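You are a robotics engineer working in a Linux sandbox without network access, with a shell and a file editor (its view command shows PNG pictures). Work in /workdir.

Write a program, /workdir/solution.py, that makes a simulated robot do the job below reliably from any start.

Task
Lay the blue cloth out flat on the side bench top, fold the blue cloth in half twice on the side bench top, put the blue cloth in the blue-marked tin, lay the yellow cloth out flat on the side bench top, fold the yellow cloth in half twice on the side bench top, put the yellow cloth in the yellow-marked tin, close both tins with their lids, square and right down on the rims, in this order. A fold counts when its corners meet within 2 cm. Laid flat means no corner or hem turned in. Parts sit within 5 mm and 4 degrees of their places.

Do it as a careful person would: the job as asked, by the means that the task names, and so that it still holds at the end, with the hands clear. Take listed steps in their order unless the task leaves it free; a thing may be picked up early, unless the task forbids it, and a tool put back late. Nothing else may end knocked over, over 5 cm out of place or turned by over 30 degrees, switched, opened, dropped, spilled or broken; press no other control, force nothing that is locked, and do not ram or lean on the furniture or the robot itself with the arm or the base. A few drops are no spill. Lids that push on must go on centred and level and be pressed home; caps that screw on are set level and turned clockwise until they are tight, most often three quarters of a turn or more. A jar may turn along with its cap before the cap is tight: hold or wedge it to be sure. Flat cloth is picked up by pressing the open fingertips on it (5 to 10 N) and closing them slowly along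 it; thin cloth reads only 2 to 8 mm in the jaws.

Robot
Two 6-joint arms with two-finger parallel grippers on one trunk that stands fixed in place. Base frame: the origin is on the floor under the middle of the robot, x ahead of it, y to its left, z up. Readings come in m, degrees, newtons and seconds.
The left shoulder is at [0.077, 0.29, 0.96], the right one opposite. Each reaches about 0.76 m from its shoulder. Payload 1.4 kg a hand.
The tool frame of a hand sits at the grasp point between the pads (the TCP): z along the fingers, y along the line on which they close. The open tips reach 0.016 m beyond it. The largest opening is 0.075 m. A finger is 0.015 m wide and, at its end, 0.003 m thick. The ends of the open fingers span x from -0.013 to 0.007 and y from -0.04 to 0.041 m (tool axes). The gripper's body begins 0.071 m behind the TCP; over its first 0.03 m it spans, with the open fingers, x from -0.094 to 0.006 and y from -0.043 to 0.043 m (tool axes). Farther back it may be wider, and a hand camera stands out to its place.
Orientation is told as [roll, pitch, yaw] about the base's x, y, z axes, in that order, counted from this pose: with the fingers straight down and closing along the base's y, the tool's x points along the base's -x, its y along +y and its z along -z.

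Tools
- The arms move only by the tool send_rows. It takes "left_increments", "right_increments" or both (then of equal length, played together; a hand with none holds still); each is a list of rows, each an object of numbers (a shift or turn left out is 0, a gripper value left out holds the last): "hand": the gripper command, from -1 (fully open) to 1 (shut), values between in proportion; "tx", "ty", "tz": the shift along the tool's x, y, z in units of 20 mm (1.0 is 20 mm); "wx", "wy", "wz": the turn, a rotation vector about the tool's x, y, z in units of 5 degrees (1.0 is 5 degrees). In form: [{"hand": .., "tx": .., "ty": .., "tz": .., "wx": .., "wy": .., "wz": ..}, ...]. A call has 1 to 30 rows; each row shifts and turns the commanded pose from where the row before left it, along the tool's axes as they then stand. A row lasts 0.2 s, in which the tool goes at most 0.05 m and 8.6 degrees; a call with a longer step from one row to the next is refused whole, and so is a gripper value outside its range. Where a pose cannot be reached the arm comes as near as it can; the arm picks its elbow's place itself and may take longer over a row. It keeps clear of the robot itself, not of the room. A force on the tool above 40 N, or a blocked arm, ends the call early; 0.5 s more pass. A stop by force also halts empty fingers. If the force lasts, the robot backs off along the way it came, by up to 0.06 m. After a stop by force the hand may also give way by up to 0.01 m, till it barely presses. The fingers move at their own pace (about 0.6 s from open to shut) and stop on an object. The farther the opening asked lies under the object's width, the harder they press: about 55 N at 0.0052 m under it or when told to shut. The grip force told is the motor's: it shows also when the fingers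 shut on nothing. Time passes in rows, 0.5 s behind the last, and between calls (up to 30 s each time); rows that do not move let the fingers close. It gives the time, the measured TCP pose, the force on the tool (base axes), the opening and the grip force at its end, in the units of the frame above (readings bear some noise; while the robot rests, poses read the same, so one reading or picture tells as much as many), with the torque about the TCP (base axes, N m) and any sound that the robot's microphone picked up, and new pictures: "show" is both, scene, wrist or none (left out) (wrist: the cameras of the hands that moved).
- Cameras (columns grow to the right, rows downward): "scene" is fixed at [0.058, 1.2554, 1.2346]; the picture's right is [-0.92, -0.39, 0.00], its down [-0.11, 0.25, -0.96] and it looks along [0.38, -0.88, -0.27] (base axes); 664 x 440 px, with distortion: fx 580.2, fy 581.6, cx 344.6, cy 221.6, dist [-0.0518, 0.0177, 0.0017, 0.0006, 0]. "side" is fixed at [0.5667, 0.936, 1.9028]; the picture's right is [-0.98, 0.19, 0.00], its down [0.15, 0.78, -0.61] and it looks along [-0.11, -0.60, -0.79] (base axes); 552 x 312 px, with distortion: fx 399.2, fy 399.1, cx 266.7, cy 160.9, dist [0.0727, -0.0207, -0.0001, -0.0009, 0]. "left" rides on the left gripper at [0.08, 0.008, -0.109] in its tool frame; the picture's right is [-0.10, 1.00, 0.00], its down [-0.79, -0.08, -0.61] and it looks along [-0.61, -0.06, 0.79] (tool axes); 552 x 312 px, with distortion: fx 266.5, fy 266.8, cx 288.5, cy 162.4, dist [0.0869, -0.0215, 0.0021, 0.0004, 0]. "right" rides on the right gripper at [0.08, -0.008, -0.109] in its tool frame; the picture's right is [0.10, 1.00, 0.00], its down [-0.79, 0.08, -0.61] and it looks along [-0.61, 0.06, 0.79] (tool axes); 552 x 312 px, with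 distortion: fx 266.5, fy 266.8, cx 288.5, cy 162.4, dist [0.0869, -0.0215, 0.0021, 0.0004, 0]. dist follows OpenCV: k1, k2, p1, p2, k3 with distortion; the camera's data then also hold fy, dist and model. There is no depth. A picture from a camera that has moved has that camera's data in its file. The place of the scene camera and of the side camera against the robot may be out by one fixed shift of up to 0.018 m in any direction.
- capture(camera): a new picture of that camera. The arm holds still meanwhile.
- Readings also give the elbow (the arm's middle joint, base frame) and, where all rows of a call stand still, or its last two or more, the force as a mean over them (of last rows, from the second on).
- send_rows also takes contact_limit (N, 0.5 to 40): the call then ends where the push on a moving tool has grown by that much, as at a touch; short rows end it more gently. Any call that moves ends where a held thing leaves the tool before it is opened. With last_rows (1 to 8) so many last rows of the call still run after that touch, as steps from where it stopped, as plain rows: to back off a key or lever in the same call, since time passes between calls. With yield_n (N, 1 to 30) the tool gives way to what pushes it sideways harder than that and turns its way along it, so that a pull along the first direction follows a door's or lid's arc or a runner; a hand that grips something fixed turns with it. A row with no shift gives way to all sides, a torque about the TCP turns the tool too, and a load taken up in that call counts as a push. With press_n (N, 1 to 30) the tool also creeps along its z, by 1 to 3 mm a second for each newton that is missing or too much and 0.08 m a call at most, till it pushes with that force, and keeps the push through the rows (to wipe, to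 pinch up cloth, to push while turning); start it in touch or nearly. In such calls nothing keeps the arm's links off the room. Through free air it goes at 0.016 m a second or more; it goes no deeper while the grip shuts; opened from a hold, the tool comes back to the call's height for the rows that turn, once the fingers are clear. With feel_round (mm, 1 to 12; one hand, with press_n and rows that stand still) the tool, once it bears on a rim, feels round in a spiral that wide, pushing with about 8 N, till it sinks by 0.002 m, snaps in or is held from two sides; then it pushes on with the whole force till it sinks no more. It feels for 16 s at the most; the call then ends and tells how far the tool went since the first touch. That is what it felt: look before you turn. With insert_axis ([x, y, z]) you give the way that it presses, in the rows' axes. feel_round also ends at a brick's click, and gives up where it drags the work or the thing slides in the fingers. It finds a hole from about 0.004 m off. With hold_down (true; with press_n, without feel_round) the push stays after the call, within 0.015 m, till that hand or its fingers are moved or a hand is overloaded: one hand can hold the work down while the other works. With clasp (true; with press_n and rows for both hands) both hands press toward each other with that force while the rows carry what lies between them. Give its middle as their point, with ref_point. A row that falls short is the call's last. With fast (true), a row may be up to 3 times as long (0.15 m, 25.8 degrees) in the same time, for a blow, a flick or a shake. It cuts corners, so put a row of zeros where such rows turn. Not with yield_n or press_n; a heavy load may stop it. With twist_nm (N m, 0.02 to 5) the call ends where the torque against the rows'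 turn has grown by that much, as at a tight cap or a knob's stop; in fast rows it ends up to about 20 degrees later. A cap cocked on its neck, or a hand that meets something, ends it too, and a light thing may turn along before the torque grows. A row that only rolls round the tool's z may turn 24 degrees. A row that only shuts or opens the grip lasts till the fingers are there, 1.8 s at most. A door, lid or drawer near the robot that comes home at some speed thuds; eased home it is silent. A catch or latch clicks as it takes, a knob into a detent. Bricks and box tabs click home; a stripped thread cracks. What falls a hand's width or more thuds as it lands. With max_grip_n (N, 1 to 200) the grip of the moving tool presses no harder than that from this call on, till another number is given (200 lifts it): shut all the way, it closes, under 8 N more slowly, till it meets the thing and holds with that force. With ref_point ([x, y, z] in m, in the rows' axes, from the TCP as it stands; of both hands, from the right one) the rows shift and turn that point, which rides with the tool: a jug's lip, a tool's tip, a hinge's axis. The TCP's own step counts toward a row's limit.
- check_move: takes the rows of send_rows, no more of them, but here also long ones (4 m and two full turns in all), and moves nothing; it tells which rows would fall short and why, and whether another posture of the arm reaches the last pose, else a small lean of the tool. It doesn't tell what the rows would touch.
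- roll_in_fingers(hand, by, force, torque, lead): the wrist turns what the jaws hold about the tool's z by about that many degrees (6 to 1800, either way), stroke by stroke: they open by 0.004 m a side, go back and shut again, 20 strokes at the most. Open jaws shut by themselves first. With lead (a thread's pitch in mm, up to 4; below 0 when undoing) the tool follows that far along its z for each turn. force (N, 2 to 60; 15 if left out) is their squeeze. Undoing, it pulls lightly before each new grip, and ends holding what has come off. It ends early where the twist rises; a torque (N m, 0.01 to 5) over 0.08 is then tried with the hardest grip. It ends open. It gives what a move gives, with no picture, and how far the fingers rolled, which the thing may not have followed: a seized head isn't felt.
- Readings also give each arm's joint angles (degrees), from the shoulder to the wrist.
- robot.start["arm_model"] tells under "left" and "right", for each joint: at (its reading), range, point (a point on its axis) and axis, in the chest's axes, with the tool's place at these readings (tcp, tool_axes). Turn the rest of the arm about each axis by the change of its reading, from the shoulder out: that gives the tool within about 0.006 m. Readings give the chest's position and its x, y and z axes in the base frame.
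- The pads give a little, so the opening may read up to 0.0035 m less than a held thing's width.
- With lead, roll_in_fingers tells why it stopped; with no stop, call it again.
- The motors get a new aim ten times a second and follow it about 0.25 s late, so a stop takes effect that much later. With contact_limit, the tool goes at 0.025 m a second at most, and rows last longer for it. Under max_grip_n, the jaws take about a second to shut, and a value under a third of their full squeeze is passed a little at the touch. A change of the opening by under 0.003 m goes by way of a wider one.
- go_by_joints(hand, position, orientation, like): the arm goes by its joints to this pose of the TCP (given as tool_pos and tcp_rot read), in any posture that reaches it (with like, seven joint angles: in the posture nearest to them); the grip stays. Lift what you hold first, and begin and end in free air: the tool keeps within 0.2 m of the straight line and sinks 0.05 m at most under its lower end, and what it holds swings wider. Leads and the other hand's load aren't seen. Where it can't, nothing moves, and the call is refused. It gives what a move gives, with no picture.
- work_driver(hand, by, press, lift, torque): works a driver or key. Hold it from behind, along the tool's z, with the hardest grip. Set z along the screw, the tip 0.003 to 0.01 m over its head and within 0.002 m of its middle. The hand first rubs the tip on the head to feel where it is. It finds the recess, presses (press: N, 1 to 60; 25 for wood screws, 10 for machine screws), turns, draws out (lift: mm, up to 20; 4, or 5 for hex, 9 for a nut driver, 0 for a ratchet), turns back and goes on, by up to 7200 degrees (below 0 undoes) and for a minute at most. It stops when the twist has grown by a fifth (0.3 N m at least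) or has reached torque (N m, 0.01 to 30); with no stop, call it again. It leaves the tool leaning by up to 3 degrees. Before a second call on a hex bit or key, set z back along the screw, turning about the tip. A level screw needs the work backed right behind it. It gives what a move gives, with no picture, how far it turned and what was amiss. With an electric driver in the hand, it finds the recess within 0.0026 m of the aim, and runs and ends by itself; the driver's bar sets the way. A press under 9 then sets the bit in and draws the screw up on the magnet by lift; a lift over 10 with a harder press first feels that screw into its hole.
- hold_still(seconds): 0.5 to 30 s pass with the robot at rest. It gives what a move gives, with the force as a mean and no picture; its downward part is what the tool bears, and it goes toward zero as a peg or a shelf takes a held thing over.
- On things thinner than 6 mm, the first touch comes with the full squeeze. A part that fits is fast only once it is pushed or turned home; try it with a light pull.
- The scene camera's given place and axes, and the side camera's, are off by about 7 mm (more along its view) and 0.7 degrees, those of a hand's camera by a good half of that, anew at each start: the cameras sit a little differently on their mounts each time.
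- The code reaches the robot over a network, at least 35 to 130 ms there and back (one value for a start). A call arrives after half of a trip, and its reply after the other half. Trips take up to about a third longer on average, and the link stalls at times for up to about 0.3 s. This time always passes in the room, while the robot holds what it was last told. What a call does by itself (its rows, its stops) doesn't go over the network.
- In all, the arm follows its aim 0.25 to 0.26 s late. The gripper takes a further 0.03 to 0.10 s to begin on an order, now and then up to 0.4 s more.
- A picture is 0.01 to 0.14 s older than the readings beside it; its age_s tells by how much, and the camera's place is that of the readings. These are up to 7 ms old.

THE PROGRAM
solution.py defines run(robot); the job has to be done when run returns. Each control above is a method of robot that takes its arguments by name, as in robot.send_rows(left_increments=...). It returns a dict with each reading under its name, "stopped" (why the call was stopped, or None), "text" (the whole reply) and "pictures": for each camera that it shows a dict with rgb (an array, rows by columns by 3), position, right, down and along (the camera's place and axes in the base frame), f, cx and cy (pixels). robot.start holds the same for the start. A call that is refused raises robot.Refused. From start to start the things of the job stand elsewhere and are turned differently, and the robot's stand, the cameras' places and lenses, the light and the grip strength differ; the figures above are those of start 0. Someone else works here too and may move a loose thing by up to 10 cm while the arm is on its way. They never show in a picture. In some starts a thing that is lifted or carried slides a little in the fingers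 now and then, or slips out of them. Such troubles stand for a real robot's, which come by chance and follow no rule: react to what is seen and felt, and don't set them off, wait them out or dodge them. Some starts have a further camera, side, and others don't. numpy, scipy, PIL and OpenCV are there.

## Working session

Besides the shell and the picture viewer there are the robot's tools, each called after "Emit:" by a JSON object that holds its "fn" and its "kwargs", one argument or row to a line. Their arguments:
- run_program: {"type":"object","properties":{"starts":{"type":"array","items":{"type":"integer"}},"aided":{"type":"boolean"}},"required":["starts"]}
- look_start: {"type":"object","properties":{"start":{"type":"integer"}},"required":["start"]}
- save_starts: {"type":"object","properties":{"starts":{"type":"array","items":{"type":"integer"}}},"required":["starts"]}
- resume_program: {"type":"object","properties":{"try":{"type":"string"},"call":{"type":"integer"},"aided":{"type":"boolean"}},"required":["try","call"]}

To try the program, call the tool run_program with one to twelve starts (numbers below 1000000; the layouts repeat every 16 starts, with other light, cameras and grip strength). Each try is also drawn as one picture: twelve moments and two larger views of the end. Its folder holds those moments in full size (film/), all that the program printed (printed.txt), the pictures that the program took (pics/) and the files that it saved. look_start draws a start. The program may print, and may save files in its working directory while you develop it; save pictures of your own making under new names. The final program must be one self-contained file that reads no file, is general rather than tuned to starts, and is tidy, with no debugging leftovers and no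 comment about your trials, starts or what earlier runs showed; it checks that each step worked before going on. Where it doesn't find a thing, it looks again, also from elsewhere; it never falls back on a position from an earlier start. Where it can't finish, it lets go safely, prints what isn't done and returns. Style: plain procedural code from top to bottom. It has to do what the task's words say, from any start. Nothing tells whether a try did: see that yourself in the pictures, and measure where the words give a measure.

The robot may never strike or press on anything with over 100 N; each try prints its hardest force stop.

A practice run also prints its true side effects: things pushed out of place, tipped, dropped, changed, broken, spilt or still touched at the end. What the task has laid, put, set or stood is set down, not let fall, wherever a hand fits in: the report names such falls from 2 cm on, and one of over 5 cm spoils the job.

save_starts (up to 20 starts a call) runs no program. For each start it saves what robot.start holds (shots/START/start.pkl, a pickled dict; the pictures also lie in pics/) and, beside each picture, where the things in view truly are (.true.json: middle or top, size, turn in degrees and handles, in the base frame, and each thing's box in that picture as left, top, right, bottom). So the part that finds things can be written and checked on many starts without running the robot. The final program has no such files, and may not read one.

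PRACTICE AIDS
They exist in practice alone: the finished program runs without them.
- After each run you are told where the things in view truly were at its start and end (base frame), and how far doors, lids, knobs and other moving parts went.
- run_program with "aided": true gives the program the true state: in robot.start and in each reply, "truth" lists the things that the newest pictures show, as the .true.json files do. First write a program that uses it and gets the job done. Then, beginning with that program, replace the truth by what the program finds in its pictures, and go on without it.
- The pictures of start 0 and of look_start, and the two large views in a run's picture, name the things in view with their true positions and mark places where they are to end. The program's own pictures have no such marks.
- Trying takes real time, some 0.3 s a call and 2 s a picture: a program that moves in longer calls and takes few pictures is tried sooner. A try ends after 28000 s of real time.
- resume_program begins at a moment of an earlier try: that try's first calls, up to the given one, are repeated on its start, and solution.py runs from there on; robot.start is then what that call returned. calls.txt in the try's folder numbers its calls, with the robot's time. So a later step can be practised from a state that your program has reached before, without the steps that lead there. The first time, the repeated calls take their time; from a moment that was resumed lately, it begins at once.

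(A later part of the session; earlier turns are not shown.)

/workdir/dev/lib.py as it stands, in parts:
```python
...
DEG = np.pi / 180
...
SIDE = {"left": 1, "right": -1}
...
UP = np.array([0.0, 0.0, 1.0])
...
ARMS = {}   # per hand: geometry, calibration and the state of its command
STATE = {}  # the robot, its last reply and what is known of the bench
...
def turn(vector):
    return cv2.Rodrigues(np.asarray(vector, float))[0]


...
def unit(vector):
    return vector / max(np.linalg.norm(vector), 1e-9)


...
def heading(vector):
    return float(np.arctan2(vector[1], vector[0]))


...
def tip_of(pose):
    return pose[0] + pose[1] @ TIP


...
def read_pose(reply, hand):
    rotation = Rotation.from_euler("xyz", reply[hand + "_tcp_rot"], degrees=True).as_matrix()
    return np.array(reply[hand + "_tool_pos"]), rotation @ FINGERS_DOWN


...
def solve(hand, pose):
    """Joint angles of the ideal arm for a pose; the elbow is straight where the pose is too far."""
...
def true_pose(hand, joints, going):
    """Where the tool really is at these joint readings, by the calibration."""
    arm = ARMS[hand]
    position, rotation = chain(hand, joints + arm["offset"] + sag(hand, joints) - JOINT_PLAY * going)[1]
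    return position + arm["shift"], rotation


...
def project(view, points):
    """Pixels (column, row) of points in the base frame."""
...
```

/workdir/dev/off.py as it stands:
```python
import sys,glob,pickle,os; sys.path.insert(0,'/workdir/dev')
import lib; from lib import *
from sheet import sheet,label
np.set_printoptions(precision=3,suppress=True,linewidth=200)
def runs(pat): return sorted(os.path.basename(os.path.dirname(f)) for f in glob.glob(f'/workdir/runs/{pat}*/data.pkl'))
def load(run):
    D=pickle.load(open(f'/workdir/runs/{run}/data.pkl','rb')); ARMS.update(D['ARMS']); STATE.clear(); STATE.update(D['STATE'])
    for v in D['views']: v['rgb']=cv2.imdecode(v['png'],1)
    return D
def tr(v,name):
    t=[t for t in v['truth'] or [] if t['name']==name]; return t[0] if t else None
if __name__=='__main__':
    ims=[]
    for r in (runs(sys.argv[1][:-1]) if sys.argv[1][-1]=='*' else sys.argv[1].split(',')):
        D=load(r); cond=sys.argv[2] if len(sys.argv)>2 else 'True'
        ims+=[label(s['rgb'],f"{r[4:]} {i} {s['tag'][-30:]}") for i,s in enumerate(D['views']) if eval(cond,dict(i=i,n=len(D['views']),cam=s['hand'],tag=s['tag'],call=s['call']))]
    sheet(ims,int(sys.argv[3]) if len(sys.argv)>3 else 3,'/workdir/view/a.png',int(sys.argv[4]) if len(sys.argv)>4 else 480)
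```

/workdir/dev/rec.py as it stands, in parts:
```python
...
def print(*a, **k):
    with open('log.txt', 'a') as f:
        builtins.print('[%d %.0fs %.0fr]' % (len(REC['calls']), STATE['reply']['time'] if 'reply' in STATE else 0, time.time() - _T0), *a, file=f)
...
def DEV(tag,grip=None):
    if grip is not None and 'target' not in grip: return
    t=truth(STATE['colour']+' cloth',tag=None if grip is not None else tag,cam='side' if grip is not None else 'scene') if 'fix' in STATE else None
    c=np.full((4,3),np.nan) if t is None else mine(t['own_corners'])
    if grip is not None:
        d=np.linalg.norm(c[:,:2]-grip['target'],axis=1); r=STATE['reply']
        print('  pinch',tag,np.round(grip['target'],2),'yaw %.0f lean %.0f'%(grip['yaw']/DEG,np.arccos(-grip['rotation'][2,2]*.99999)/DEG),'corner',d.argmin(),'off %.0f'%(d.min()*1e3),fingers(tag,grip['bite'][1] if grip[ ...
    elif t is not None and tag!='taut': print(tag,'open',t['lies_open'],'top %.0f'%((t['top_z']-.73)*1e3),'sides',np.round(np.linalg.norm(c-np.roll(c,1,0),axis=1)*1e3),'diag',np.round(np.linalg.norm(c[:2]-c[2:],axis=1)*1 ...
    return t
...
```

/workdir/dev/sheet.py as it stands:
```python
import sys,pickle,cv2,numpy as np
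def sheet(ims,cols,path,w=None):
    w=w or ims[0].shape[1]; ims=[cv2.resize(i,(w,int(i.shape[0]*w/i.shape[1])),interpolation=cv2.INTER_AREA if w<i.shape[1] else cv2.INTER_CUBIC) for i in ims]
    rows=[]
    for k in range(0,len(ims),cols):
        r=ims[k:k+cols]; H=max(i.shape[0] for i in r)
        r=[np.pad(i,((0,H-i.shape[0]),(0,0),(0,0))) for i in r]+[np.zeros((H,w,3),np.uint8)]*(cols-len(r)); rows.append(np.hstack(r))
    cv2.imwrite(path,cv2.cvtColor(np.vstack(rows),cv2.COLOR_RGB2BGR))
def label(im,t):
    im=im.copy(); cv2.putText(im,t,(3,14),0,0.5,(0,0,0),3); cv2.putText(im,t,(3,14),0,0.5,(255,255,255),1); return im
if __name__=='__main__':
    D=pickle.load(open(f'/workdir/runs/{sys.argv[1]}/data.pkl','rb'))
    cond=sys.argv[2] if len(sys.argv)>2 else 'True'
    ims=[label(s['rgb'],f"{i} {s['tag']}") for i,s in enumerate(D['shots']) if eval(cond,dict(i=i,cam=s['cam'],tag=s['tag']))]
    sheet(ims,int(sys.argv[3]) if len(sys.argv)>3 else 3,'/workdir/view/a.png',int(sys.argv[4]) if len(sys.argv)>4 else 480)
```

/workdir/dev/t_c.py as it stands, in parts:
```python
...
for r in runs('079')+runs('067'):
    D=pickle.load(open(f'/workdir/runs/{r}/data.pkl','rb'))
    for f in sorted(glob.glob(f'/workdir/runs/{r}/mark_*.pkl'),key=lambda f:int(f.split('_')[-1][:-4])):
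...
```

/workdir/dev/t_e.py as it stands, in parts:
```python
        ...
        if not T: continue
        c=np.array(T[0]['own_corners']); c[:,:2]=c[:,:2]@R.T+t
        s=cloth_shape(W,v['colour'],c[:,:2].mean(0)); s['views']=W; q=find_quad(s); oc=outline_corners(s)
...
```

```bash
cd /workdir/dev; cat > O <<'E'
#!/usr/bin/env python3
import sys,re
for s in sys.argv[2:]:
    out='== '+s
    for l in open(f'/workdir/runs/{sys.argv[1]}_start{s}/log.txt'):
        m=re.match(r'\[(\d+) (\d+)s \d+r\] *(.*)',l)
        if not m: out+='\n'+l.rstrip() if 'Error' in l else ''; continue
        t=re.sub(r'\[ +','[',re.sub(r' +',' ',re.sub(r'\.(?=[ \]])','',m[3]))).replace('-0 ','0 ')
        if t.startswith('state'):
            a=float(t.split()[2]); out+=('\n' if a>.78 else ' |')+'%s S%.0f'%(int(m[1])+1,a*100)+(' z'+t.split(' z ')[1] if a>.78 else '')
        elif t.startswith('flat?'):
            g=re.findall(r'\[(.*?)\]',t); out+=' w%d a[%s] g[%s]'%(max(map(int,g[0].split())),g[1],g[2])
        elif t.startswith('plan'): out+=' P%s/%.0f'%(t.split()[2].replace('-1','-').replace('1','+'),float(t.split()[4]))
        elif "isn't where" in t: out+=' IS'+''.join(x[0] for x in t.split()[-2:])
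        elif t.startswith('stroked'): out+=' str'
        elif t.startswith('pinch '): out+=' '+t.split()[1][0]+t.split('gap ')[1].split()[0]
        elif t=='laid': out+=' L'
        elif t.startswith('comb'): out+=' comb'+t.split()[1]
        elif t.startswith(('fold1','drawn','stowed')): out+='\n   '+t.split(' top')[0]
        elif t.startswith(('no stance','extent','left behind','in tin','laid back','COLOUR','lid corners','NOTE','not done','all steps')): out+=' '+t.replace('extent','E').replace('left behind','LB')
        elif 'cut short' in t and 'left the tool' not in t: out+=' CUT'+('F' if 'force' in t else 'R')
    print(out)
E
chmod +x O; ./O 080 0 17 53 6 24 9
```

```text
== 0 COLOUR blue |81 S29 P+/11 r3.2 l8.7 L |133 S38 P-/8 r1.9 l2.1 CUTR |180 S42 P+/11 r2.1 l0.0 l1.6 |241 S25 l0.6 |268 S24 l1.9 |298 S45 P-/10 r1.8 l1.9 L |348 S46 P+/4 l2.5 r0.0 r0.0 ISTF |410 S43 l1.9 |438 S44 P+/6 r1.6 l1.8 L |484 S78 w67 a[160 102 141 100] g[10 4 2 10] P-/5 r2.3 l0.0 l1.9 L
538 S82 z[4 22 1 10] w40 a[60 91 104 127] g[20 1 2 3] str str
== 17 COLOUR yellow |84 S32 l2.5 |115 S37 P+/11 r2.9 l6.7 L |167 S58 P-/4 r1.9 l2.1 L
217 S86 z[2 1 1 1] w31 a[126 154 110 176] g[0 10 3 18] comb3
257 S92 z[1 1 1 1] w17 a[140 171 117 153] g[5 11 1 11] comb1
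297 S93 z[1 1 1 1] w10 a[144 114 145 126] g[7 3 12 2] str str
336 S99 z[1 1 1 1] w0 a[107 105 113 106] g[2 3 6 0] l2.3 r1.7
   fold1 pairs 3 [334,205,5]+[3,1,0] 9 [336,-36,1]+[8,-5,1] |374 S50 E 1 [126 255] fill 0.95 l3.4 LB 0 264
   drawn all 20 at [340,106] [[-6,-3,4],[2,4,14],[10,3,14],[-6,-4,3]] |418 S27 E 2 [126 130] fill 0.96 E corner s0.86 d17 r18 E 1 [126 130] fill 0.96 P+/12 l6.5 r0.0 r0.0 r0.0 |503 S26 l1.7 |531 S33 P-/11 r2.3 l2.3 L |579 S38 P-/9 r0.2 l1.9 r1.1 L
== 53 COLOUR yellow |81 S30 l1.5 |110 S34 P-/12 r0.0 r1.5 l1.5 L |175 S53 P+/3 l1.5 r2.0 CUTR CUTR CUTR CUTR |219 S51 P+/9 l0.8 r2.0 L
268 S93 z[14 7 1 1] w17 a[138 84 125 108] g[9 1 13 7] str str
308 S95 z[14 5 1 1] w10 a[123 86 98 111] g[6 1 8 5] str
332 S97 z[14 6 1 1] w10 a[127 91 72 107] g[6 1 10 4] l1.8 r1.8
   fold1 pairs 6 [344,153,1]+[-6,0,0] 7 [340,-85,1]+[-7,-1,0] |371 S50 E 1 [125 252] fill 0.96 l2.2 LB 0 264
   drawn all 31 at [350,65] [[2,7,1],[-4,-22,10],[4,7,13],[-3,8,1]] |416 S28 E 2 [123 133] fill 0.95 E 1 [123 133] fill 0.95 l1.8 |443 S32 P-/12 r0.0 r0.0 r1.8 l1.8 L |523 S44 P+/5 l1.8 r1.8 L
569 S88 z[18 6 3 1] w31 a[112 102 174 174] g[6 2 13 17] comb3
== 6 COLOUR blue |81 S31 P-/7 r1.7 l1.9 L
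131 S91 z[1 1 14 2] w35 a[130 127 93 114] g[27 9 2 6] str str
172 S94 z[1 1 18 1] w28 a[108 110 102 103] g[21 9 1 1] str
198 S93 z[1 1 23 1] w27 a[125 118 99 89] g[20 9 2 2] str
224 S95 z[1 1 30 1] w6 a[118 126 92 91] g[5 6 3 3] l1.7 r6.5
   fold1 pairs 6 [332,159,1]+[-1,-6,1] 18 [344,-81,2]+[-8,-4,16] |265 S51 E 1 [123 250] fill 0.98 l2.1 LB 0 264
   drawn all 27 at [349,72] [[5,10,1],[-5,-14,12],[-2,1,4],[1,3,2]] |310 S28 E 2 [126 127] fill 0.95 E corner s1.00 d26 r20 E 1 [126 127] fill 0.95 P+/11 r1.5 l0.8 |360 S27 l2.5 |389 S37 P-/11 r2.3 l2.1 L |442 S45 P+/5 r2.1 l2.1 L
492 S91 z[9 1 9 2] w18 a[84 106 137 113] g[2 9 3 4] str str
530 S98 z[1 1 6 2] w5 a[102 116 120 99] g[0 6 2 1] l6.3 r7.0
   fold1 pairs 13 [336,159,4]+[-6,-11,-3] 19 [331,-78,1]+[9,-9,14] |574 S51 E 1 [124 256] fill 0.95 l2.1 LB 0 264
   drawn all 26 at [330,60] [[-2,3,3],[-8,-6,1],[13,10,3],[-4,-7,3]]
== 24 COLOUR yellow |81 S26 l7.2 |119 S25 P+/11 r1.6 l3.6 L |170 S38 P+/11 r2.0 l2.4 L |226 S52 P-/6 l2.4 r0.0 r2.0 L
289 S82 z[13 1 2 1] w55 a[108 138 100 117] g[3 9 9 2] P-/3 l2.0 r2.4 L
330 S91 z[13 1 1 1] w38 a[100 170 91 123] g[4 23 5 6] comb1
370 S96 z[9 9 1 1] w15 a[109 93 134 101] g[6 2 13 2] str str
409 S96 z[8 5 1 1] w9 a[110 92 112 99] g[3 0 14 1] l2.0 r2.0
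   fold1 pairs 14 [358,151,3]+[-11,9,0] 6 [334,-83,1]+[-5,4,0] |453 S50 E 1 [125 249] fill 0.95 l2.4 LB 0 264
   drawn all 21 at [348,68] [[4,-8,13],[-5,-4,1],[-3,8,1],[5,4,13]] |496 S27 E 2 [126 129] fill 0.94 E corner s1.00 d17 r20 E 1 [126 129] fill 0.94 P+/12 l2.4 r0.0 r1.6 L |561 S46 P-/8 r8.4 l1.6 L
== 9 COLOUR blue |81 S33 P-/6 r2.8 l1.9 L
128 S80 z[1 7 1 2] w71 a[113 176 93 102] g[13 21 5 12] P-/4 r2.2 l1.9 L
172 S79 z[1 6 1 1] w79 a[156 179 100 100] g[20 23 8 13] P-/5 r2.5 l1.9 L |219 S75 P-/1 r2.5 l1.9 L |263 S76 P+/2 r1.5 l1.9 L
308 S93 z[5 1 11 8] w34 a[140 100 95 89] g[21 3 6 7] str str
348 S95 z[5 2 2 7] w30 a[166 99 109 117] g[19 2 3 6] comb0
389 S99 z[4 1 1 7] w5 a[117 91 97 119] g[5 3 4 4] str str
430 S99 z[4 1 1 7] w0 a[107 91 96 104] g[3 3 0 3] l1.9 r1.9
   fold1 pairs 10 [338,169,1]+[-9,-4,0] 21 [338,-78,1]+[6,20,0] |472 S51 E 1 [123 251] fill 0.96 l2.5 LB 0 264
   drawn all 18 at [344,68] [[-5,-2,13],[-1,-2,11],[-1,0,1],[7,3,1]] |515 S27 E 2 [122 136] fill 0.91 E 1 [122 136] fill 0.91 P+/12 r1.9 l1.5 L |569 S66 P-/2 l1.5 r2.2 L
```

```bash
cd /workdir/dev; ./O 080 26 11 28 15 4 14
```

```text
== 26 COLOUR yellow |81 S26 l2.1 |108 S42 P-/9 l2.1 r1.9 L |153 S54 P-/9 l1.7 r2.1 L
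192 S79 z[14 11 1 23] w90 a[81 168 111 176] g[7 13 12 9] P+/5 l1.9 r1.9 L
237 S83 z[5 11 1 1] w43 a[115 143 108 109] g[4 12 5 8] str str
275 S90 z[10 11 1 1] w9 a[114 152 119 125] g[1 8 2 7] str str
318 S95 z[6 11 1 1] w2 a[111 155 98 123] g[0 7 2 4] l1.7 r1.7
   fold1 pairs 17 [339,156,1]+[0,-17,1] 24 [348,-75,1]+[4,-24,0] |358 S51 E 1 [124 255] fill 0.96 l1.7 LB 237 27 CUTF laid back pairs 20 [337,154,1]+[0,-20,1] 27 [349,-67,1]+[7,-26,0] top 17 0.49 [345,-100,44]0.0 |401 S49 E 2 [125 254] fill 0.94 E 1 [125 254] fill 0.94 l2.5 LB 0 264
   drawn all 24 at [348,59] [[1,12,1],[-9,-9,5],[13,1,3],[-5,-4,1]] |447 S26 E 2 [124 132] fill 0.93 E corner s0.59 d3 r104 E 1 [124 132] fill 0.93 P+/11 l1.9 r8.0 L |494 S37 P-/12 l1.7 r1.7 L
539 S82 z[1 10 1 1] w72 a[123 114 146 140] g[9 17 10 14] P+/4 r2.1 l2.1 L
590 S92 z[15 10 4 1] w37 a[163 164 125 145] g[19 11 11 10] comb0
== 11 COLOUR blue |81 S32 P-/6 r2.0 l2.0 L |130 S67 P+/6 l2.0 r1.7 L
173 S96 z[1 1 1 1] w22 a[134 116 173 128] g[7 5 14 8] comb2
210 S96 z[1 1 1 1] w23 a[135 153 107 157] g[6 9 3 12] comb3
250 S99 z[1 1 1 1] w6 a[112 131 109 141] g[6 6 1 8] str str
290 S100 z[1 1 1 1] w-2 a[108 114 106 118] g[3 5 1 1] l1.9 r2.0
   fold1 pairs 8 [332,163,1]+[-6,-5,0] 6 [335,-84,1]+[-6,0,0] |329 S50 E 1 [121 250] fill 0.98 l3.1 LB 0 264
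   drawn all 18 at [333,64] [[-5,-4,1],[7,3,9],[5,6,5],[-8,-5,1]] |376 S27 E 2 [124 131] fill 0.95 E corner s1.00 d14 r28 r2.0 LB 264 0 laid back all 24 at [332,59] [[-8,-4,1],[10,5,8],[8,5,1],[-11,-5,1]] top 18 0.26 [361,78,43]0.0 |434 S26 E 2 [120 132] fill 0.93 E corner s1.00 d20 r21 E 1 [120 132] fill 0.93 P+/13 l1.9 r1.4 L |483 S41 P-/11 l1.9 r2.0 L |532 S72 P+/2 r0.0 r1.9 l1.9 L
594 S92 z[16 6 1 1] w29 a[144 115 118 131] g[2 6 13 9] str str
== 28 COLOUR yellow |84 S34 l2.4 |114 S47 P+/12 r1.8 l1.8 L |162 S63 P-/1 l1.8 r2.1 L
206 S96 z[4 1 1 16] w9 a[110 126 104 120] g[10 2 1 2] str str
247 S98 z[3 1 1 12] w3 a[132 115 99 110] g[3 1 1 2] l2.4 r2.1
   fold1 pairs 15 [345,150,1]+[-14,-4,0] 14 [349,-96,1]+[-14,2,0] |291 S51 E 1 [126 246] fill 0.91 |304 S51 E 2 [127 248] fill 0.91 E 1 [127 248] fill 0.91 P-/6 l1.8 r0.0 r1.8 L
361 S93 z[1 1 1 9] w35 a[119 94 108 160] g[8 7 18 24] comb3
399 S95 z[2 1 1 9] w43 a[129 107 104 175] g[8 4 4 30] comb3
438 S95 z[3 1 1 13] w17 a[117 82 106 135] g[6 5 5 9] str str
475 S99 z[1 1 1 11] w-1 a[112 107 126 105] g[3 3 2 7] l2.4 r1.8
   fold1 pairs 14 [340,154,1]+[7,-12,1] 9 [347,-88,1]+[-8,-4,0] |519 S50 E 1 [128 250] fill 0.93 l2.1 LB 0 264
   drawn all 39 at [343,31] [[-6,18,1],[0,1,2],[-3,-2,11],[10,-17,9]] |566 S28 E 2 [124 140] fill 0.95 E 1 [124 140] fill 0.95 l8.0 |593 S59 P-/9 l1.8 r1.8 L
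== 15 COLOUR blue |81 S47 P+/12 r1.6 l1.8 |121 S54 P+/13 r2.3 l2.0 L |169 S74 P-/1 r1.2 l2.0 L
214 S97 z[5 2 1 12] w7 a[113 89 107 114] g[7 5 3 2] str str
256 S100 z[2 2 1 11] w-3 a[114 95 101 119] g[3 1 0 2] l1.8 r1.8
   fold1 pairs 4 [336,191,1]+[-1,-2,3] 7 [344,-56,1]+[-7,2,0] |297 S51 E 1 [122 246] fill 0.99 l3.0 LB 0 264
   drawn all 16 at [340,92] [[-3,0,1],[-3,1,6],[0,2,10],[5,-3,15]] |342 S28 E 2 [123 128] fill 0.97 E corner s1.00 d9 r14 r2.5 LB 264 0 laid back all 27 at [342,85] [[-7,-4,1],[3,6,1],[1,1,21],[4,-3,26]] top 26 0.26 [362,92,46]0.0 |396 S26 E 2 [123 128] fill 0.95 E corner s0.99 d9 r15 r7.2 LB 0 264
   stowed all 23 at [300,-138] [[-9,-1,5],[1,1,12],[6,0,16],[3,0,25]] in tin? 0 [True, True, True] COLOUR yellow |453 S32 l2.0 |482 S28 P-/10 r1.7 l1.8 L |535 S51 P+/10 l2.1 r2.6 L
577 S85 z[1 1 1 4] w62 a[102 134 112 172] g[9 18 12 20] P+/4 l2.0 r1.8 L
== 4 COLOUR blue |84 S30 P+/12 r2.8 l8.0 L |138 S32 P-/11 l0.0 l1.6 r1.8 L |207 S54 P+/3 r1.8 l1.0 L
253 S92 z[6 14 8 16] w22 a[136 117 98 168] g[1 2 12 16] comb3
292 S96 z[4 14 8 15] w14 a[138 127 111 162] g[2 5 9 17] comb3
329 S95 z[3 14 8 15] w19 a[121 106 100 170] g[1 6 10 17] str str
368 S100 z[2 10 6 14] w8 a[103 119 103 173] g[0 3 2 12] P+/2 r1.8 l1.6 L
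413 S90 z[6 10 4 14] w35 a[160 110 103 166] g[4 3 3 16] comb3
454 S97 z[5 10 5 15] w10 a[98 130 99 170] g[0 4 3 13] comb3
494 S96 z[5 10 6 16] w9 a[96 132 102 163] g[3 4 2 15] str str
533 S98 z[4 10 5 15] w7 a[102 132 104 164] g[1 3 1 13] P+/2 r2.0 l1.6 L
577 S93 z[4 11 3 14] w23 a[140 127 109 166] g[6 4 3 14] comb3
== 14 COLOUR blue |84 S32 P-/8 r2.0 l2.0 L |134 S59 P+/7 r2.0 l2.0 L
184 S96 z[2 1 1 0] w23 a[160 176 120 98] g[14 12 5 3] comb0
225 S97 z[2 1 1 1] w8 a[138 137 117 94] g[9 10 7 1] str str
266 S99 z[1 1 1 1] w0 a[119 122 117 102] g[1 2 3 1] l2.0 r1.6
   fold1 pairs 9 [330,227,3]+[8,-3,-2] 7 [335,-18,1]+[7,1,0] |305 S49 E 1 [124 245] fill 0.98 l3.6 LB 0 264
   drawn all 20 at [334,121] [[0,9,3],[6,4,1],[-1,-6,13],[-5,-6,15]] |354 S27 E 2 [124 128] fill 0.96 E corner s1.00 d12 r24 r3.4 LB 0 264
   stowed all 16 at [269,-119] [[3,4,10],[6,1,8],[-3,-3,18],[-5,-2,19]] in tin? 0 [True, True, True] COLOUR yellow |414 S35 l1.6 |446 S41 P+/8 l1.6 r1.6 L |491 S54 P-/5 l1.8 r0.0 r1.6 L
552 S93 z[1 1 1 9] w15 a[132 101 146 141] g[7 4 5 5] str str
592 S97 z[1 1 1 8] w6 a[127 105 108 110] g[4 2 0 2] l1.8 r1.8
   fold1 pairs 3 [333,229,1]+[-1,-3,0] 16 [353,-17,1]+[-16,3,0]
```

```bash
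cd /workdir; cd dev; cat > t_g.py <<'E'
from off import *
for r in sum([runs(p) for p in sys.argv[1].split(',')],[]):
    D=pickle.load(open(f'/workdir/runs/{r}/data.pkl','rb')); V=D['views']; o=None
    I=lambda v:str(np.round(v*1e3).astype(int).tolist()).replace(' ','')
    for v in V:
        t=v['colour'] and tr(v,v['colour']+' cloth')
        if not t: continue
        c=np.array(t['own_corners'])-[0,0,.73]
        if v['tag']=='state' and t['lies_open']>.8:
            m=c[:,:2]-c[:,:2].mean(0); o=[(m@d).argmax() for d in ([1,1],[-1,1],[-1,-1],[1,-1])]; z=c[o,2]
        if v['tag']=='fold1': c=c[o]; print('\n'+r[2]+r[9:],v['colour'][0],'z',I(z),'top-bot L',I(c[1]-c[0]),'R',I(c[2]-c[3]),end=' '); b=c[0]*[1,1,0]
        if v['tag']=='fold2': c=c[o]; print('F2',I(c-b),end=' ')
E
python3 t_g.py 079,080
```

```text
913 b z [8,1,1,2] top-bot L [-5,-1,1] R [-4,6,1] F2 [[2,7,1],[0,8,1],[-1,5,13],[0,1,14]] 
913 y z [4,1,1,5] top-bot L [-8,5,0] R [-6,4,0] F2 [[10,20,1],[4,27,1],[0,14,7],[-3,1,14]] 
916 y z [1,1,9,1] top-bot L [-3,0,0] R [-9,3,8] F2 [[-1,2,1],[-3,3,1],[3,20,1],[8,-1,4]] 
918 y z [1,1,1,4] top-bot L [-7,-4,-1] R [-4,0,0] F2 [[-3,3,4],[-6,1,4],[-5,-1,19],[-7,-7,13]] 
919 y z [5,1,3,11] top-bot L [-4,-1,2] R [-20,-15,1] F2 [[-1,4,1],[-5,2,1],[7,4,6],[11,-34,13]] 
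92 b z [3,5,1,1] top-bot L [-6,-5,5] R [-1,2,0] F2 [[-1,-1,1],[-4,-4,3],[-11,-5,11],[-15,-10,8]] 
939 b z [1,2,1,1] top-bot L [-2,-10,0] R [9,-3,0] F2 [[1,4,2],[-5,-4,3],[4,-13,17],[-52,-145,1]] 
94 b z [1,1,1,1] top-bot L [-17,-7,0] R [-5,0,0] F2 [[-3,-3,1],[-20,-11,1],[-13,9,21],[-22,-8,12]] 
97 b z [1,1,1,1] top-bot L [-14,5,-3] R [-2,2,0] F2 [[-3,5,5],[-21,14,2],[-21,10,25],[-29,-3,12]] 
011 b z [1,1,1,1] top-bot L [-6,-5,0] R [-6,0,0] F2 [[-2,-5,1],[-5,-6,1],[8,5,5],[11,2,8]] 
014 b z [1,1,1,1] top-bot L [-8,3,2] R [-7,-1,0] F2 [[1,7,1],[-5,11,3],[-9,-4,15],[-4,-4,13]] 
014 y z [1,1,1,8] top-bot L [-1,-3,0] R [-16,3,0] 
015 b z [2,2,1,11] top-bot L [-1,-2,3] R [-7,2,0] F2 [[0,1,1],[0,2,6],[4,4,10],[9,-1,15]] 
017 y z [1,1,1,1] top-bot L [-3,-1,0] R [-8,5,-1] F2 [[-1,2,3],[-1,2,4],[7,9,15],[14,8,14]] 
024 y z [5,1,1,8] top-bot L [-11,9,0] R [-5,4,0] F2 [[-8,13,1],[-7,25,1],[1,22,12],[2,10,12]] 
026 y z [6,1,1,11] top-bot L [0,-17,1] R [4,-24,0] F2 [[6,17,1],[2,0,1],[18,5,3],[-3,-5,6]] 
028 y z [3,1,1,12] top-bot L [-14,-4,0] R [-14,2,0] 
028 y z [1,1,1,11] top-bot L [7,-12,1] R [-8,-4,0] F2 [[-2,-2,1],[4,-19,2],[1,-22,12],[13,-37,8]] 
053 y z [14,1,1,6] top-bot L [-6,0,0] R [-7,-1,0] F2 [[6,16,1],[1,17,1],[8,16,13],[3,-13,11]] 
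06 b z [1,1,30,1] top-bot L [-1,-6,1] R [-8,-4,16] F2 [[21,23,1],[17,17,2],[15,16,3],[11,1,12]] 
06 b z [1,1,6,2] top-bot L [-6,-11,-3] R [9,-9,14] F2 [[-4,3,3],[-11,-6,1],[10,10,3],[-8,-6,3]] 
09 b z [7,1,1,4] top-bot L [-9,-4,0] R [6,20,0] F2 [[-1,1,1],[-9,-2,1],[-10,-4,11],[-13,-5,13]] 
```

```bash
cd /workdir/dev; cat > tips.py <<'E'
# tips.py RUN:start:call ... close crops of the highest tip in the survey views before the call
from off import *
ims=[]
for a in sys.argv[1:]:
    r,s,call=a.split(':'); D=load(f'{r}_start{s}'); R,t=STATE['fix']
    W=[v for v in D['views'] if int(call)-13<v['call']<=int(call) and v['hand']=='left' and tr(v,v['colour']+' cloth')]
    c=np.array(tr(W[-1],W[-1]['colour']+' cloth')['own_corners']); c[:,:2]=c[:,:2]@R.T+t; c[:,2]+=STATE['bench_z']-.73; q=c[c[:,2].argmax()]
    W=[w for w in W if (np.abs(project(w,q)-[276,156])<[260,140]).all()]; W.sort(key=lambda w:np.linalg.norm(w['place']-q))
    for w in (W*3)[:3]:
        p=project(w,q); h=int(.04*266/np.linalg.norm(w['place']-q))
        im=cv2.resize(cv2.getRectSubPix(w['rgb'],(2*h,2*h),tuple(map(float,p))),(240,240),interpolation=cv2.INTER_CUBIC); im=np.clip(im*220./np.percentile(im.max(2),95),0,255).astype(np.uint8)
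        cv2.circle(im,(120,120),2,(255,0,0),-1); ims.append(label(im,'%s:%s k%d z%.0f'%(s,call,c[:,2].argmax(),(q[2]-STATE['bench_z'])*1e3)))
sheet(ims,6,'/workdir/view/a.png',240)
E
python3 tips.py 080:26:318 080:53:332 080:4:368 080:28:247 080:15:256 080:24:409 080:6:224 080:9:430
```

```text
(no output)
```

View /workdir/view/a.png

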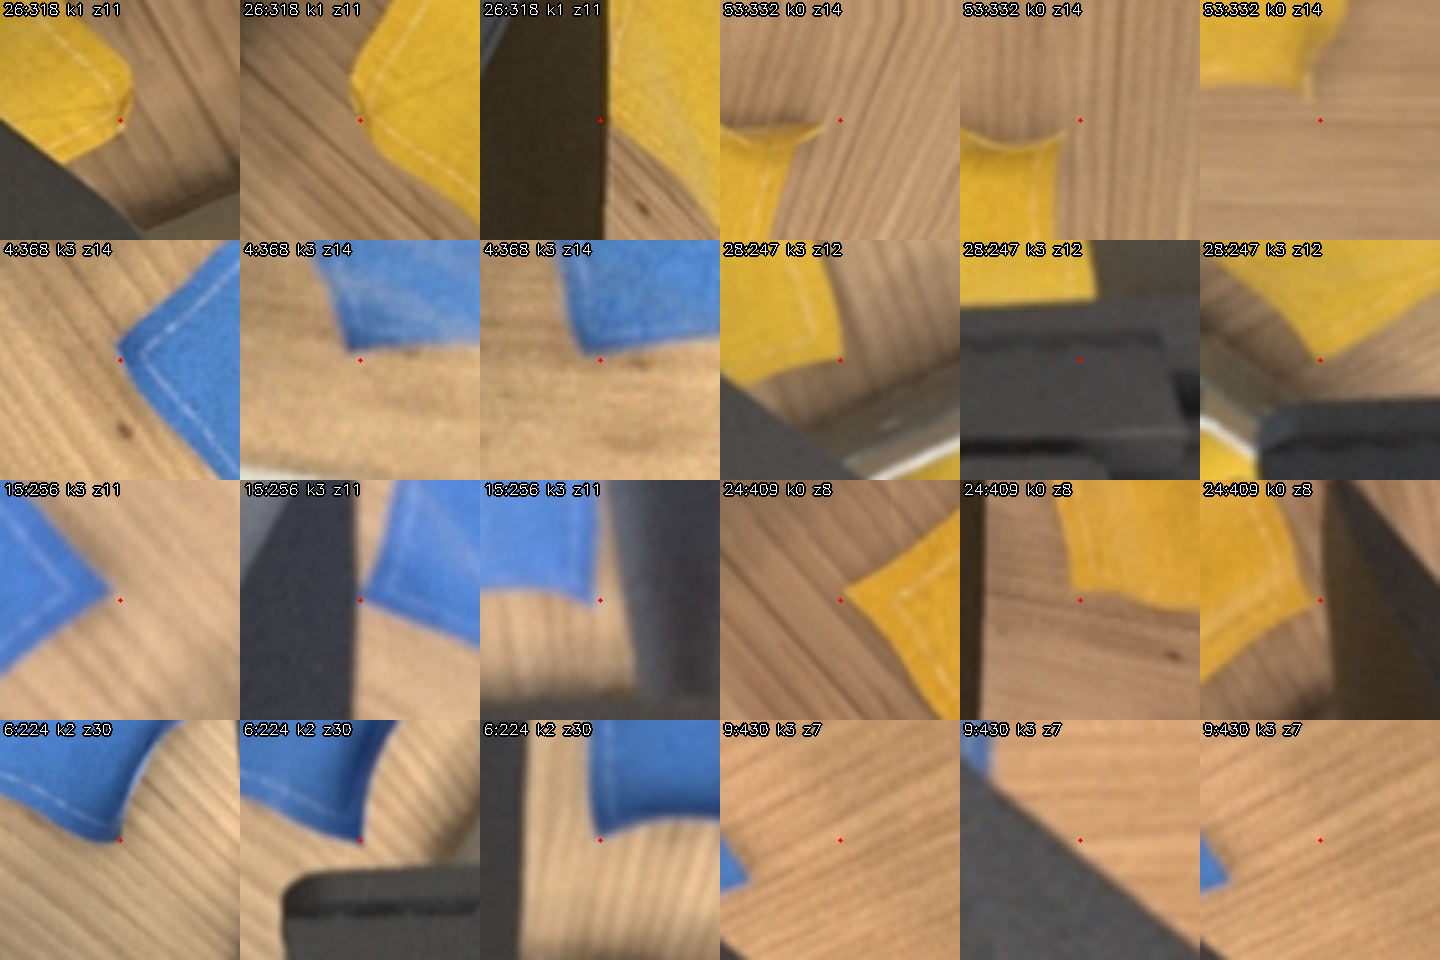

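```bash
cd /workdir/dev; cat > t_h.py <<'E'
from off import *
for r in sum([runs(p) for p in sys.argv[1].split(',')],[]):
    D=pickle.load(open(f'/workdir/runs/{r}/data.pkl','rb')); ARMS.update(D['ARMS']); STATE.update(D['STATE']); C=D['calls']
    for k,c in enumerate(C):
        if c['name']=='send_rows' and 'scoop' in c['by'] and 'shut_on' in c['by'] and 'approach' in C[k-1]['by']+C[k-2]['by'] and 'shut_on' not in C[k-1]['by']:
            h='right' if 'stow' in c['by'] else 'left'
            if h[0] not in sys.argv[2]: continue
            s=r[2]+r[9:]
            for j in range(k-1,k+9):
                o=C[j]['out']
                if C[j]['name']!='send_rows': continue
                p=true_pose(h,solve(h,read_pose(o,h)),0); g=o[h+'_finger_gap']; y=p[1][:,1]*SIDE[h]; t=tip_of(p)-[0,0,STATE['bench_z']]
                if j==k-1: o0=t+y*g/2; s+=' x%.2f lean%.0f'%(t[0],np.arccos(-p[1][2,2])/DEG); continue
                a,b=t-y*g/2,t+y*g/2
                if 'carry' in C[j]['by']: s+=' => %.1f'%(g*1e3); break
                s+=' | g%.1f o%.1f i%.1f@%.0f F%.0f,%.0f'%(g*1e3,a[2]*1e3,b[2]*1e3,(b-o0)[1]*SIDE[h]*1e3,o[h+'_contact_force'][1]*SIDE[h],o[h+'_contact_force'][2])
            print(s)
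E
python3 t_h.py 079,080 r; cat > t_i.py <<'E'
from off import *
for r in sum([runs(p) for p in sys.argv[1].split(',')],[]):
    D=pickle.load(open(f'/workdir/runs/{r}/data.pkl','rb')); V=D['views']; on=0
    I=lambda v:str(np.round(v*1e3).astype(int).tolist()).replace(' ','')
    for v in V:
        t=v['colour'] and tr(v,v['colour']+' cloth')
        if not t: continue
        c=np.array(t['own_corners'])-[0,0,.73]
        if v['tag']=='fold1': o=np.argsort(-c[:,1]); b=c[o[:2]].mean(0); w=unit(b-c[o[2:]].mean(0)); M=turn(UP*(heading(w)-np.pi/2)); print('\n'+r[2]+r[9:],v['colour'][0],'%.0f'%(heading(w)/DEG-90),end=' '); on=1
        if on and v['tag'] in('pinched','peeled','off','fold2'):
            print(v['tag'][:2],I(((c[o[:2]].mean(0)-b)@M)[:2]),*([I((c[o[2:]].mean(0)-b)@M)] if v['tag'] in('peeled','off','fold2') else []),end=' '); on=v['tag']!='fold2'
E
python3 t_i.py 079,080
```

```text
913 x0.39 lean6 | g52.6 o-1.8 i-0.4@2 F-1,15 | g27.3 o0.9 i3.2@2 F2,3 | g26.9 o-2.2 i0.6@1 F3,12 | g6.2 o-0.4 i0.4@9 F-5,12 | g2.7 o6.0 i6.3@6 F-1,-0 => 2.7
916 x0.39 lean21 | g52.9 o-0.9 i1.2@1 F-0,12 | g17.0 o1.3 i3.3@-3 F-1,2 | g17.3 o0.1 i1.9@1 F-4,10 | g2.2 o1.4 i1.7@2 F-5,11 | g2.1 o7.9 i8.2@3 F-0,-1 => 2.1
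918 x0.39 lean6 | g52.6 o-2.8 i-1.6@2 F-1,13 | g28.1 o-1.1 i1.5@4 F-1,3 | g27.7 o-1.9 i0.6@3 F0,9 | g17.5 o-0.4 i1.6@3 F2,1 | g17.2 o-2.8 i-0.7@0 F1,12 | g8.2 o-1.5 i-0.4@10 F-5,11 | g7.4 o5.8 i6.8@9 F1,-1 | g3.9 o10.6 i11.1@5 F0,-0
919 x0.39 lean18 | g53.0 o-0.0 i1.7@1 F1,15 | g5.0 o2.2 i2.8@-1 F-4,10 | g5.0 o2.2 i2.8@-1 F-6,11 | g4.0 o14.3 i14.8@2 F-0,0 => 4.0
92 x0.39 lean9 | g52.8 o-4.1 i-2.1@2 F1,13 | g13.5 o-0.3 i1.4@2 F-0,1 | g11.7 o-2.2 i-0.8@3 F-3,10 | g2.9 o-1.2 i-0.8@5 F-5,10 | g2.6 o7.3 i7.6@5 F0,0 => 2.6
94 x0.39 lean24 | g52.8 o-1.5 i-0.0@2 F-2,12 | g2.6 o0.6 i1.0@6 F-5,10 | g2.6 o0.6 i1.0@6 F-5,10 | g2.4 o11.2 i11.5@4 F1,-1 => 2.4
97 x0.38 lean12 | g52.9 o-1.0 i0.4@-0 F-2,16 | g6.4 o2.1 i2.8@-3 F-0,4 | g6.2 o0.7 i1.4@-3 F-2,10 | g2.7 o0.7 i1.0@-2 F-4,11 | g2.7 o12.4 i12.7@-1 F-0,-0 => 2.7
011 x0.39 lean9 | g52.9 o2.4 i4.0@3 F-3,16 | g30.9 o3.9 i5.9@2 F-0,3 | g30.9 o2.0 i4.7@0 F2,15 | g20.4 o3.9 i5.9@-6 F-1,4 | g20.7 o2.8 i4.9@-5 F-4,13 | g6.5 o5.3 i6.0@-4 F-1,4 | g6.1 o4.4 i5.0@-2 F-3,12 | g2.0 o4.5 i4.7@-2 F-4,12
014 x0.38 lean24 | g52.7 o-3.3 i-1.9@0 F-4,14 | g13.9 o2.2 i4.0@3 F2,1 | g14.0 o-2.5 i-0.8@-1 F-1,13 | g3.4 o-1.1 i-0.7@4 F-5,11 | g3.2 o10.1 i10.5@-0 F0,-1 => 3.2
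015 x0.39 lean15 | g52.9 o-2.2 i-0.7@4 F-1,12 | g17.2 o0.0 i2.0@1 F1,1 | g17.0 o-1.6 i0.4@-1 F2,9 | g2.5 o-0.1 i0.3@2 F-4,12 | g2.5 o8.0 i8.3@3 F0,-1 => 2.5
015 x0.39 lean12 | g58.9 o-2.8 i-0.8@2 F0,15 | g7.2 o-0.8 i0.2@4 F-4,10 | g7.2 o-0.7 i0.3@5 F-5,12 | g3.2 o4.6 i5.0@6 F-0,-2 => 3.2

913 b -0 pi [-2,-5] pe [0,-1] [1,-160,80] of [3,8] [1,-3,16] fo [3,8] [2,4,12] 
913 y -0 pi [0,-3] pe [4,6] [5,-153,80] of [11,20] [2,2,15] fo [11,21] [2,5,10] 
916 y 3 pi [0,-1] pe [0,-2] [9,-149,85] of [0,-1] [19,-6,10] fo [0,3] [7,9,2] 
918 y -1 pi [-1,-4] pe [-1,-4] [2,-157,75] of [0,4] [3,-12,17] fo [-1,4] [-2,-2,10] 
919 y 0 pi [0,2] pe [0,2] [20,-161,91] of [0,4] [12,-15,9] fo [-1,4] [11,-15,8] 
92 b 1 pi [-1,-3] pe [-1,-3] [-5,-168,76] of [0,0] [-9,-10,13] fo [0,0] [-10,-5,6] 
939 b 1 pi [-3,-1] pe [-3,-1] [-1,-194,33] of [0,5] [-23,-81,7] fo [-1,5] [-24,-74,6] 
94 b -3 pi [-2,-5] pe [-2,-5] [9,-156,94] of [-2,-4] [-10,2,16] fo [-3,-4] [-9,4,16] 
97 b -1 pi [-6,-10] pe [-5,-9] [3,-150,77] of [-5,6] [-14,-10,16] fo [-5,7] [-18,1,9] 
011 b -0 pi [-1,-4] pe [0,-4] [2,-168,81] of [1,-2] [13,0,16] fo [0,-3] [12,6,6] 
014 b 1 pi [0,1] pe [1,2] [-3,-158,73] of [3,7] [-2,-16,16] fo [2,7] [-3,-5,12] 
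014 y 3 
015 b 0 pi [1,0] pe [0,0] [4,-162,77] of [2,2] [7,-5,14] fo [1,2] [7,2,10] 
017 y 1 pi [0,0] pe [0,0] [5,-160,71] of [1,2] [11,-2,15] fo [1,2] [12,9,10] 
024 y -5 pi [-4,-5] pe [-2,-2] [3,-153,80] of [-2,13] [7,4,19] fo [-3,14] [6,12,9] 
026 y 3 pi [-2,-3] pe [-2,-3] [1,-185,34] pi [-1,-3] pe [4,9] [-4,-147,77] of [5,15] [2,-24,29] fo [5,17] [8,8,3] 
028 y 0 
028 y -1 pi [-1,-2] pe [-1,-2] [4,-155,87] of [-1,-2] [8,-34,23] fo [-2,-5] [4,-23,9] 
053 y -0 pi [1,1] pe [5,9] [11,-156,87] of [6,17] [9,1,13] fo [6,17] [8,2,11] 
06 b 1 pi [0,-5] pe [8,11] [11,-158,96] of [20,23] [15,6,13] fo [20,23] [14,11,6] 
06 b -0 pi [-1,0] pe [-1,0] [15,-152,97] of [-5,4] [8,6,0] fo [-5,4] [4,8,1] 
09 b 1 pi [-3,-5] pe [-2,-3] [4,-156,76] of [0,2] [-3,-12,18] fo [0,2] [-7,-2,11] 
```

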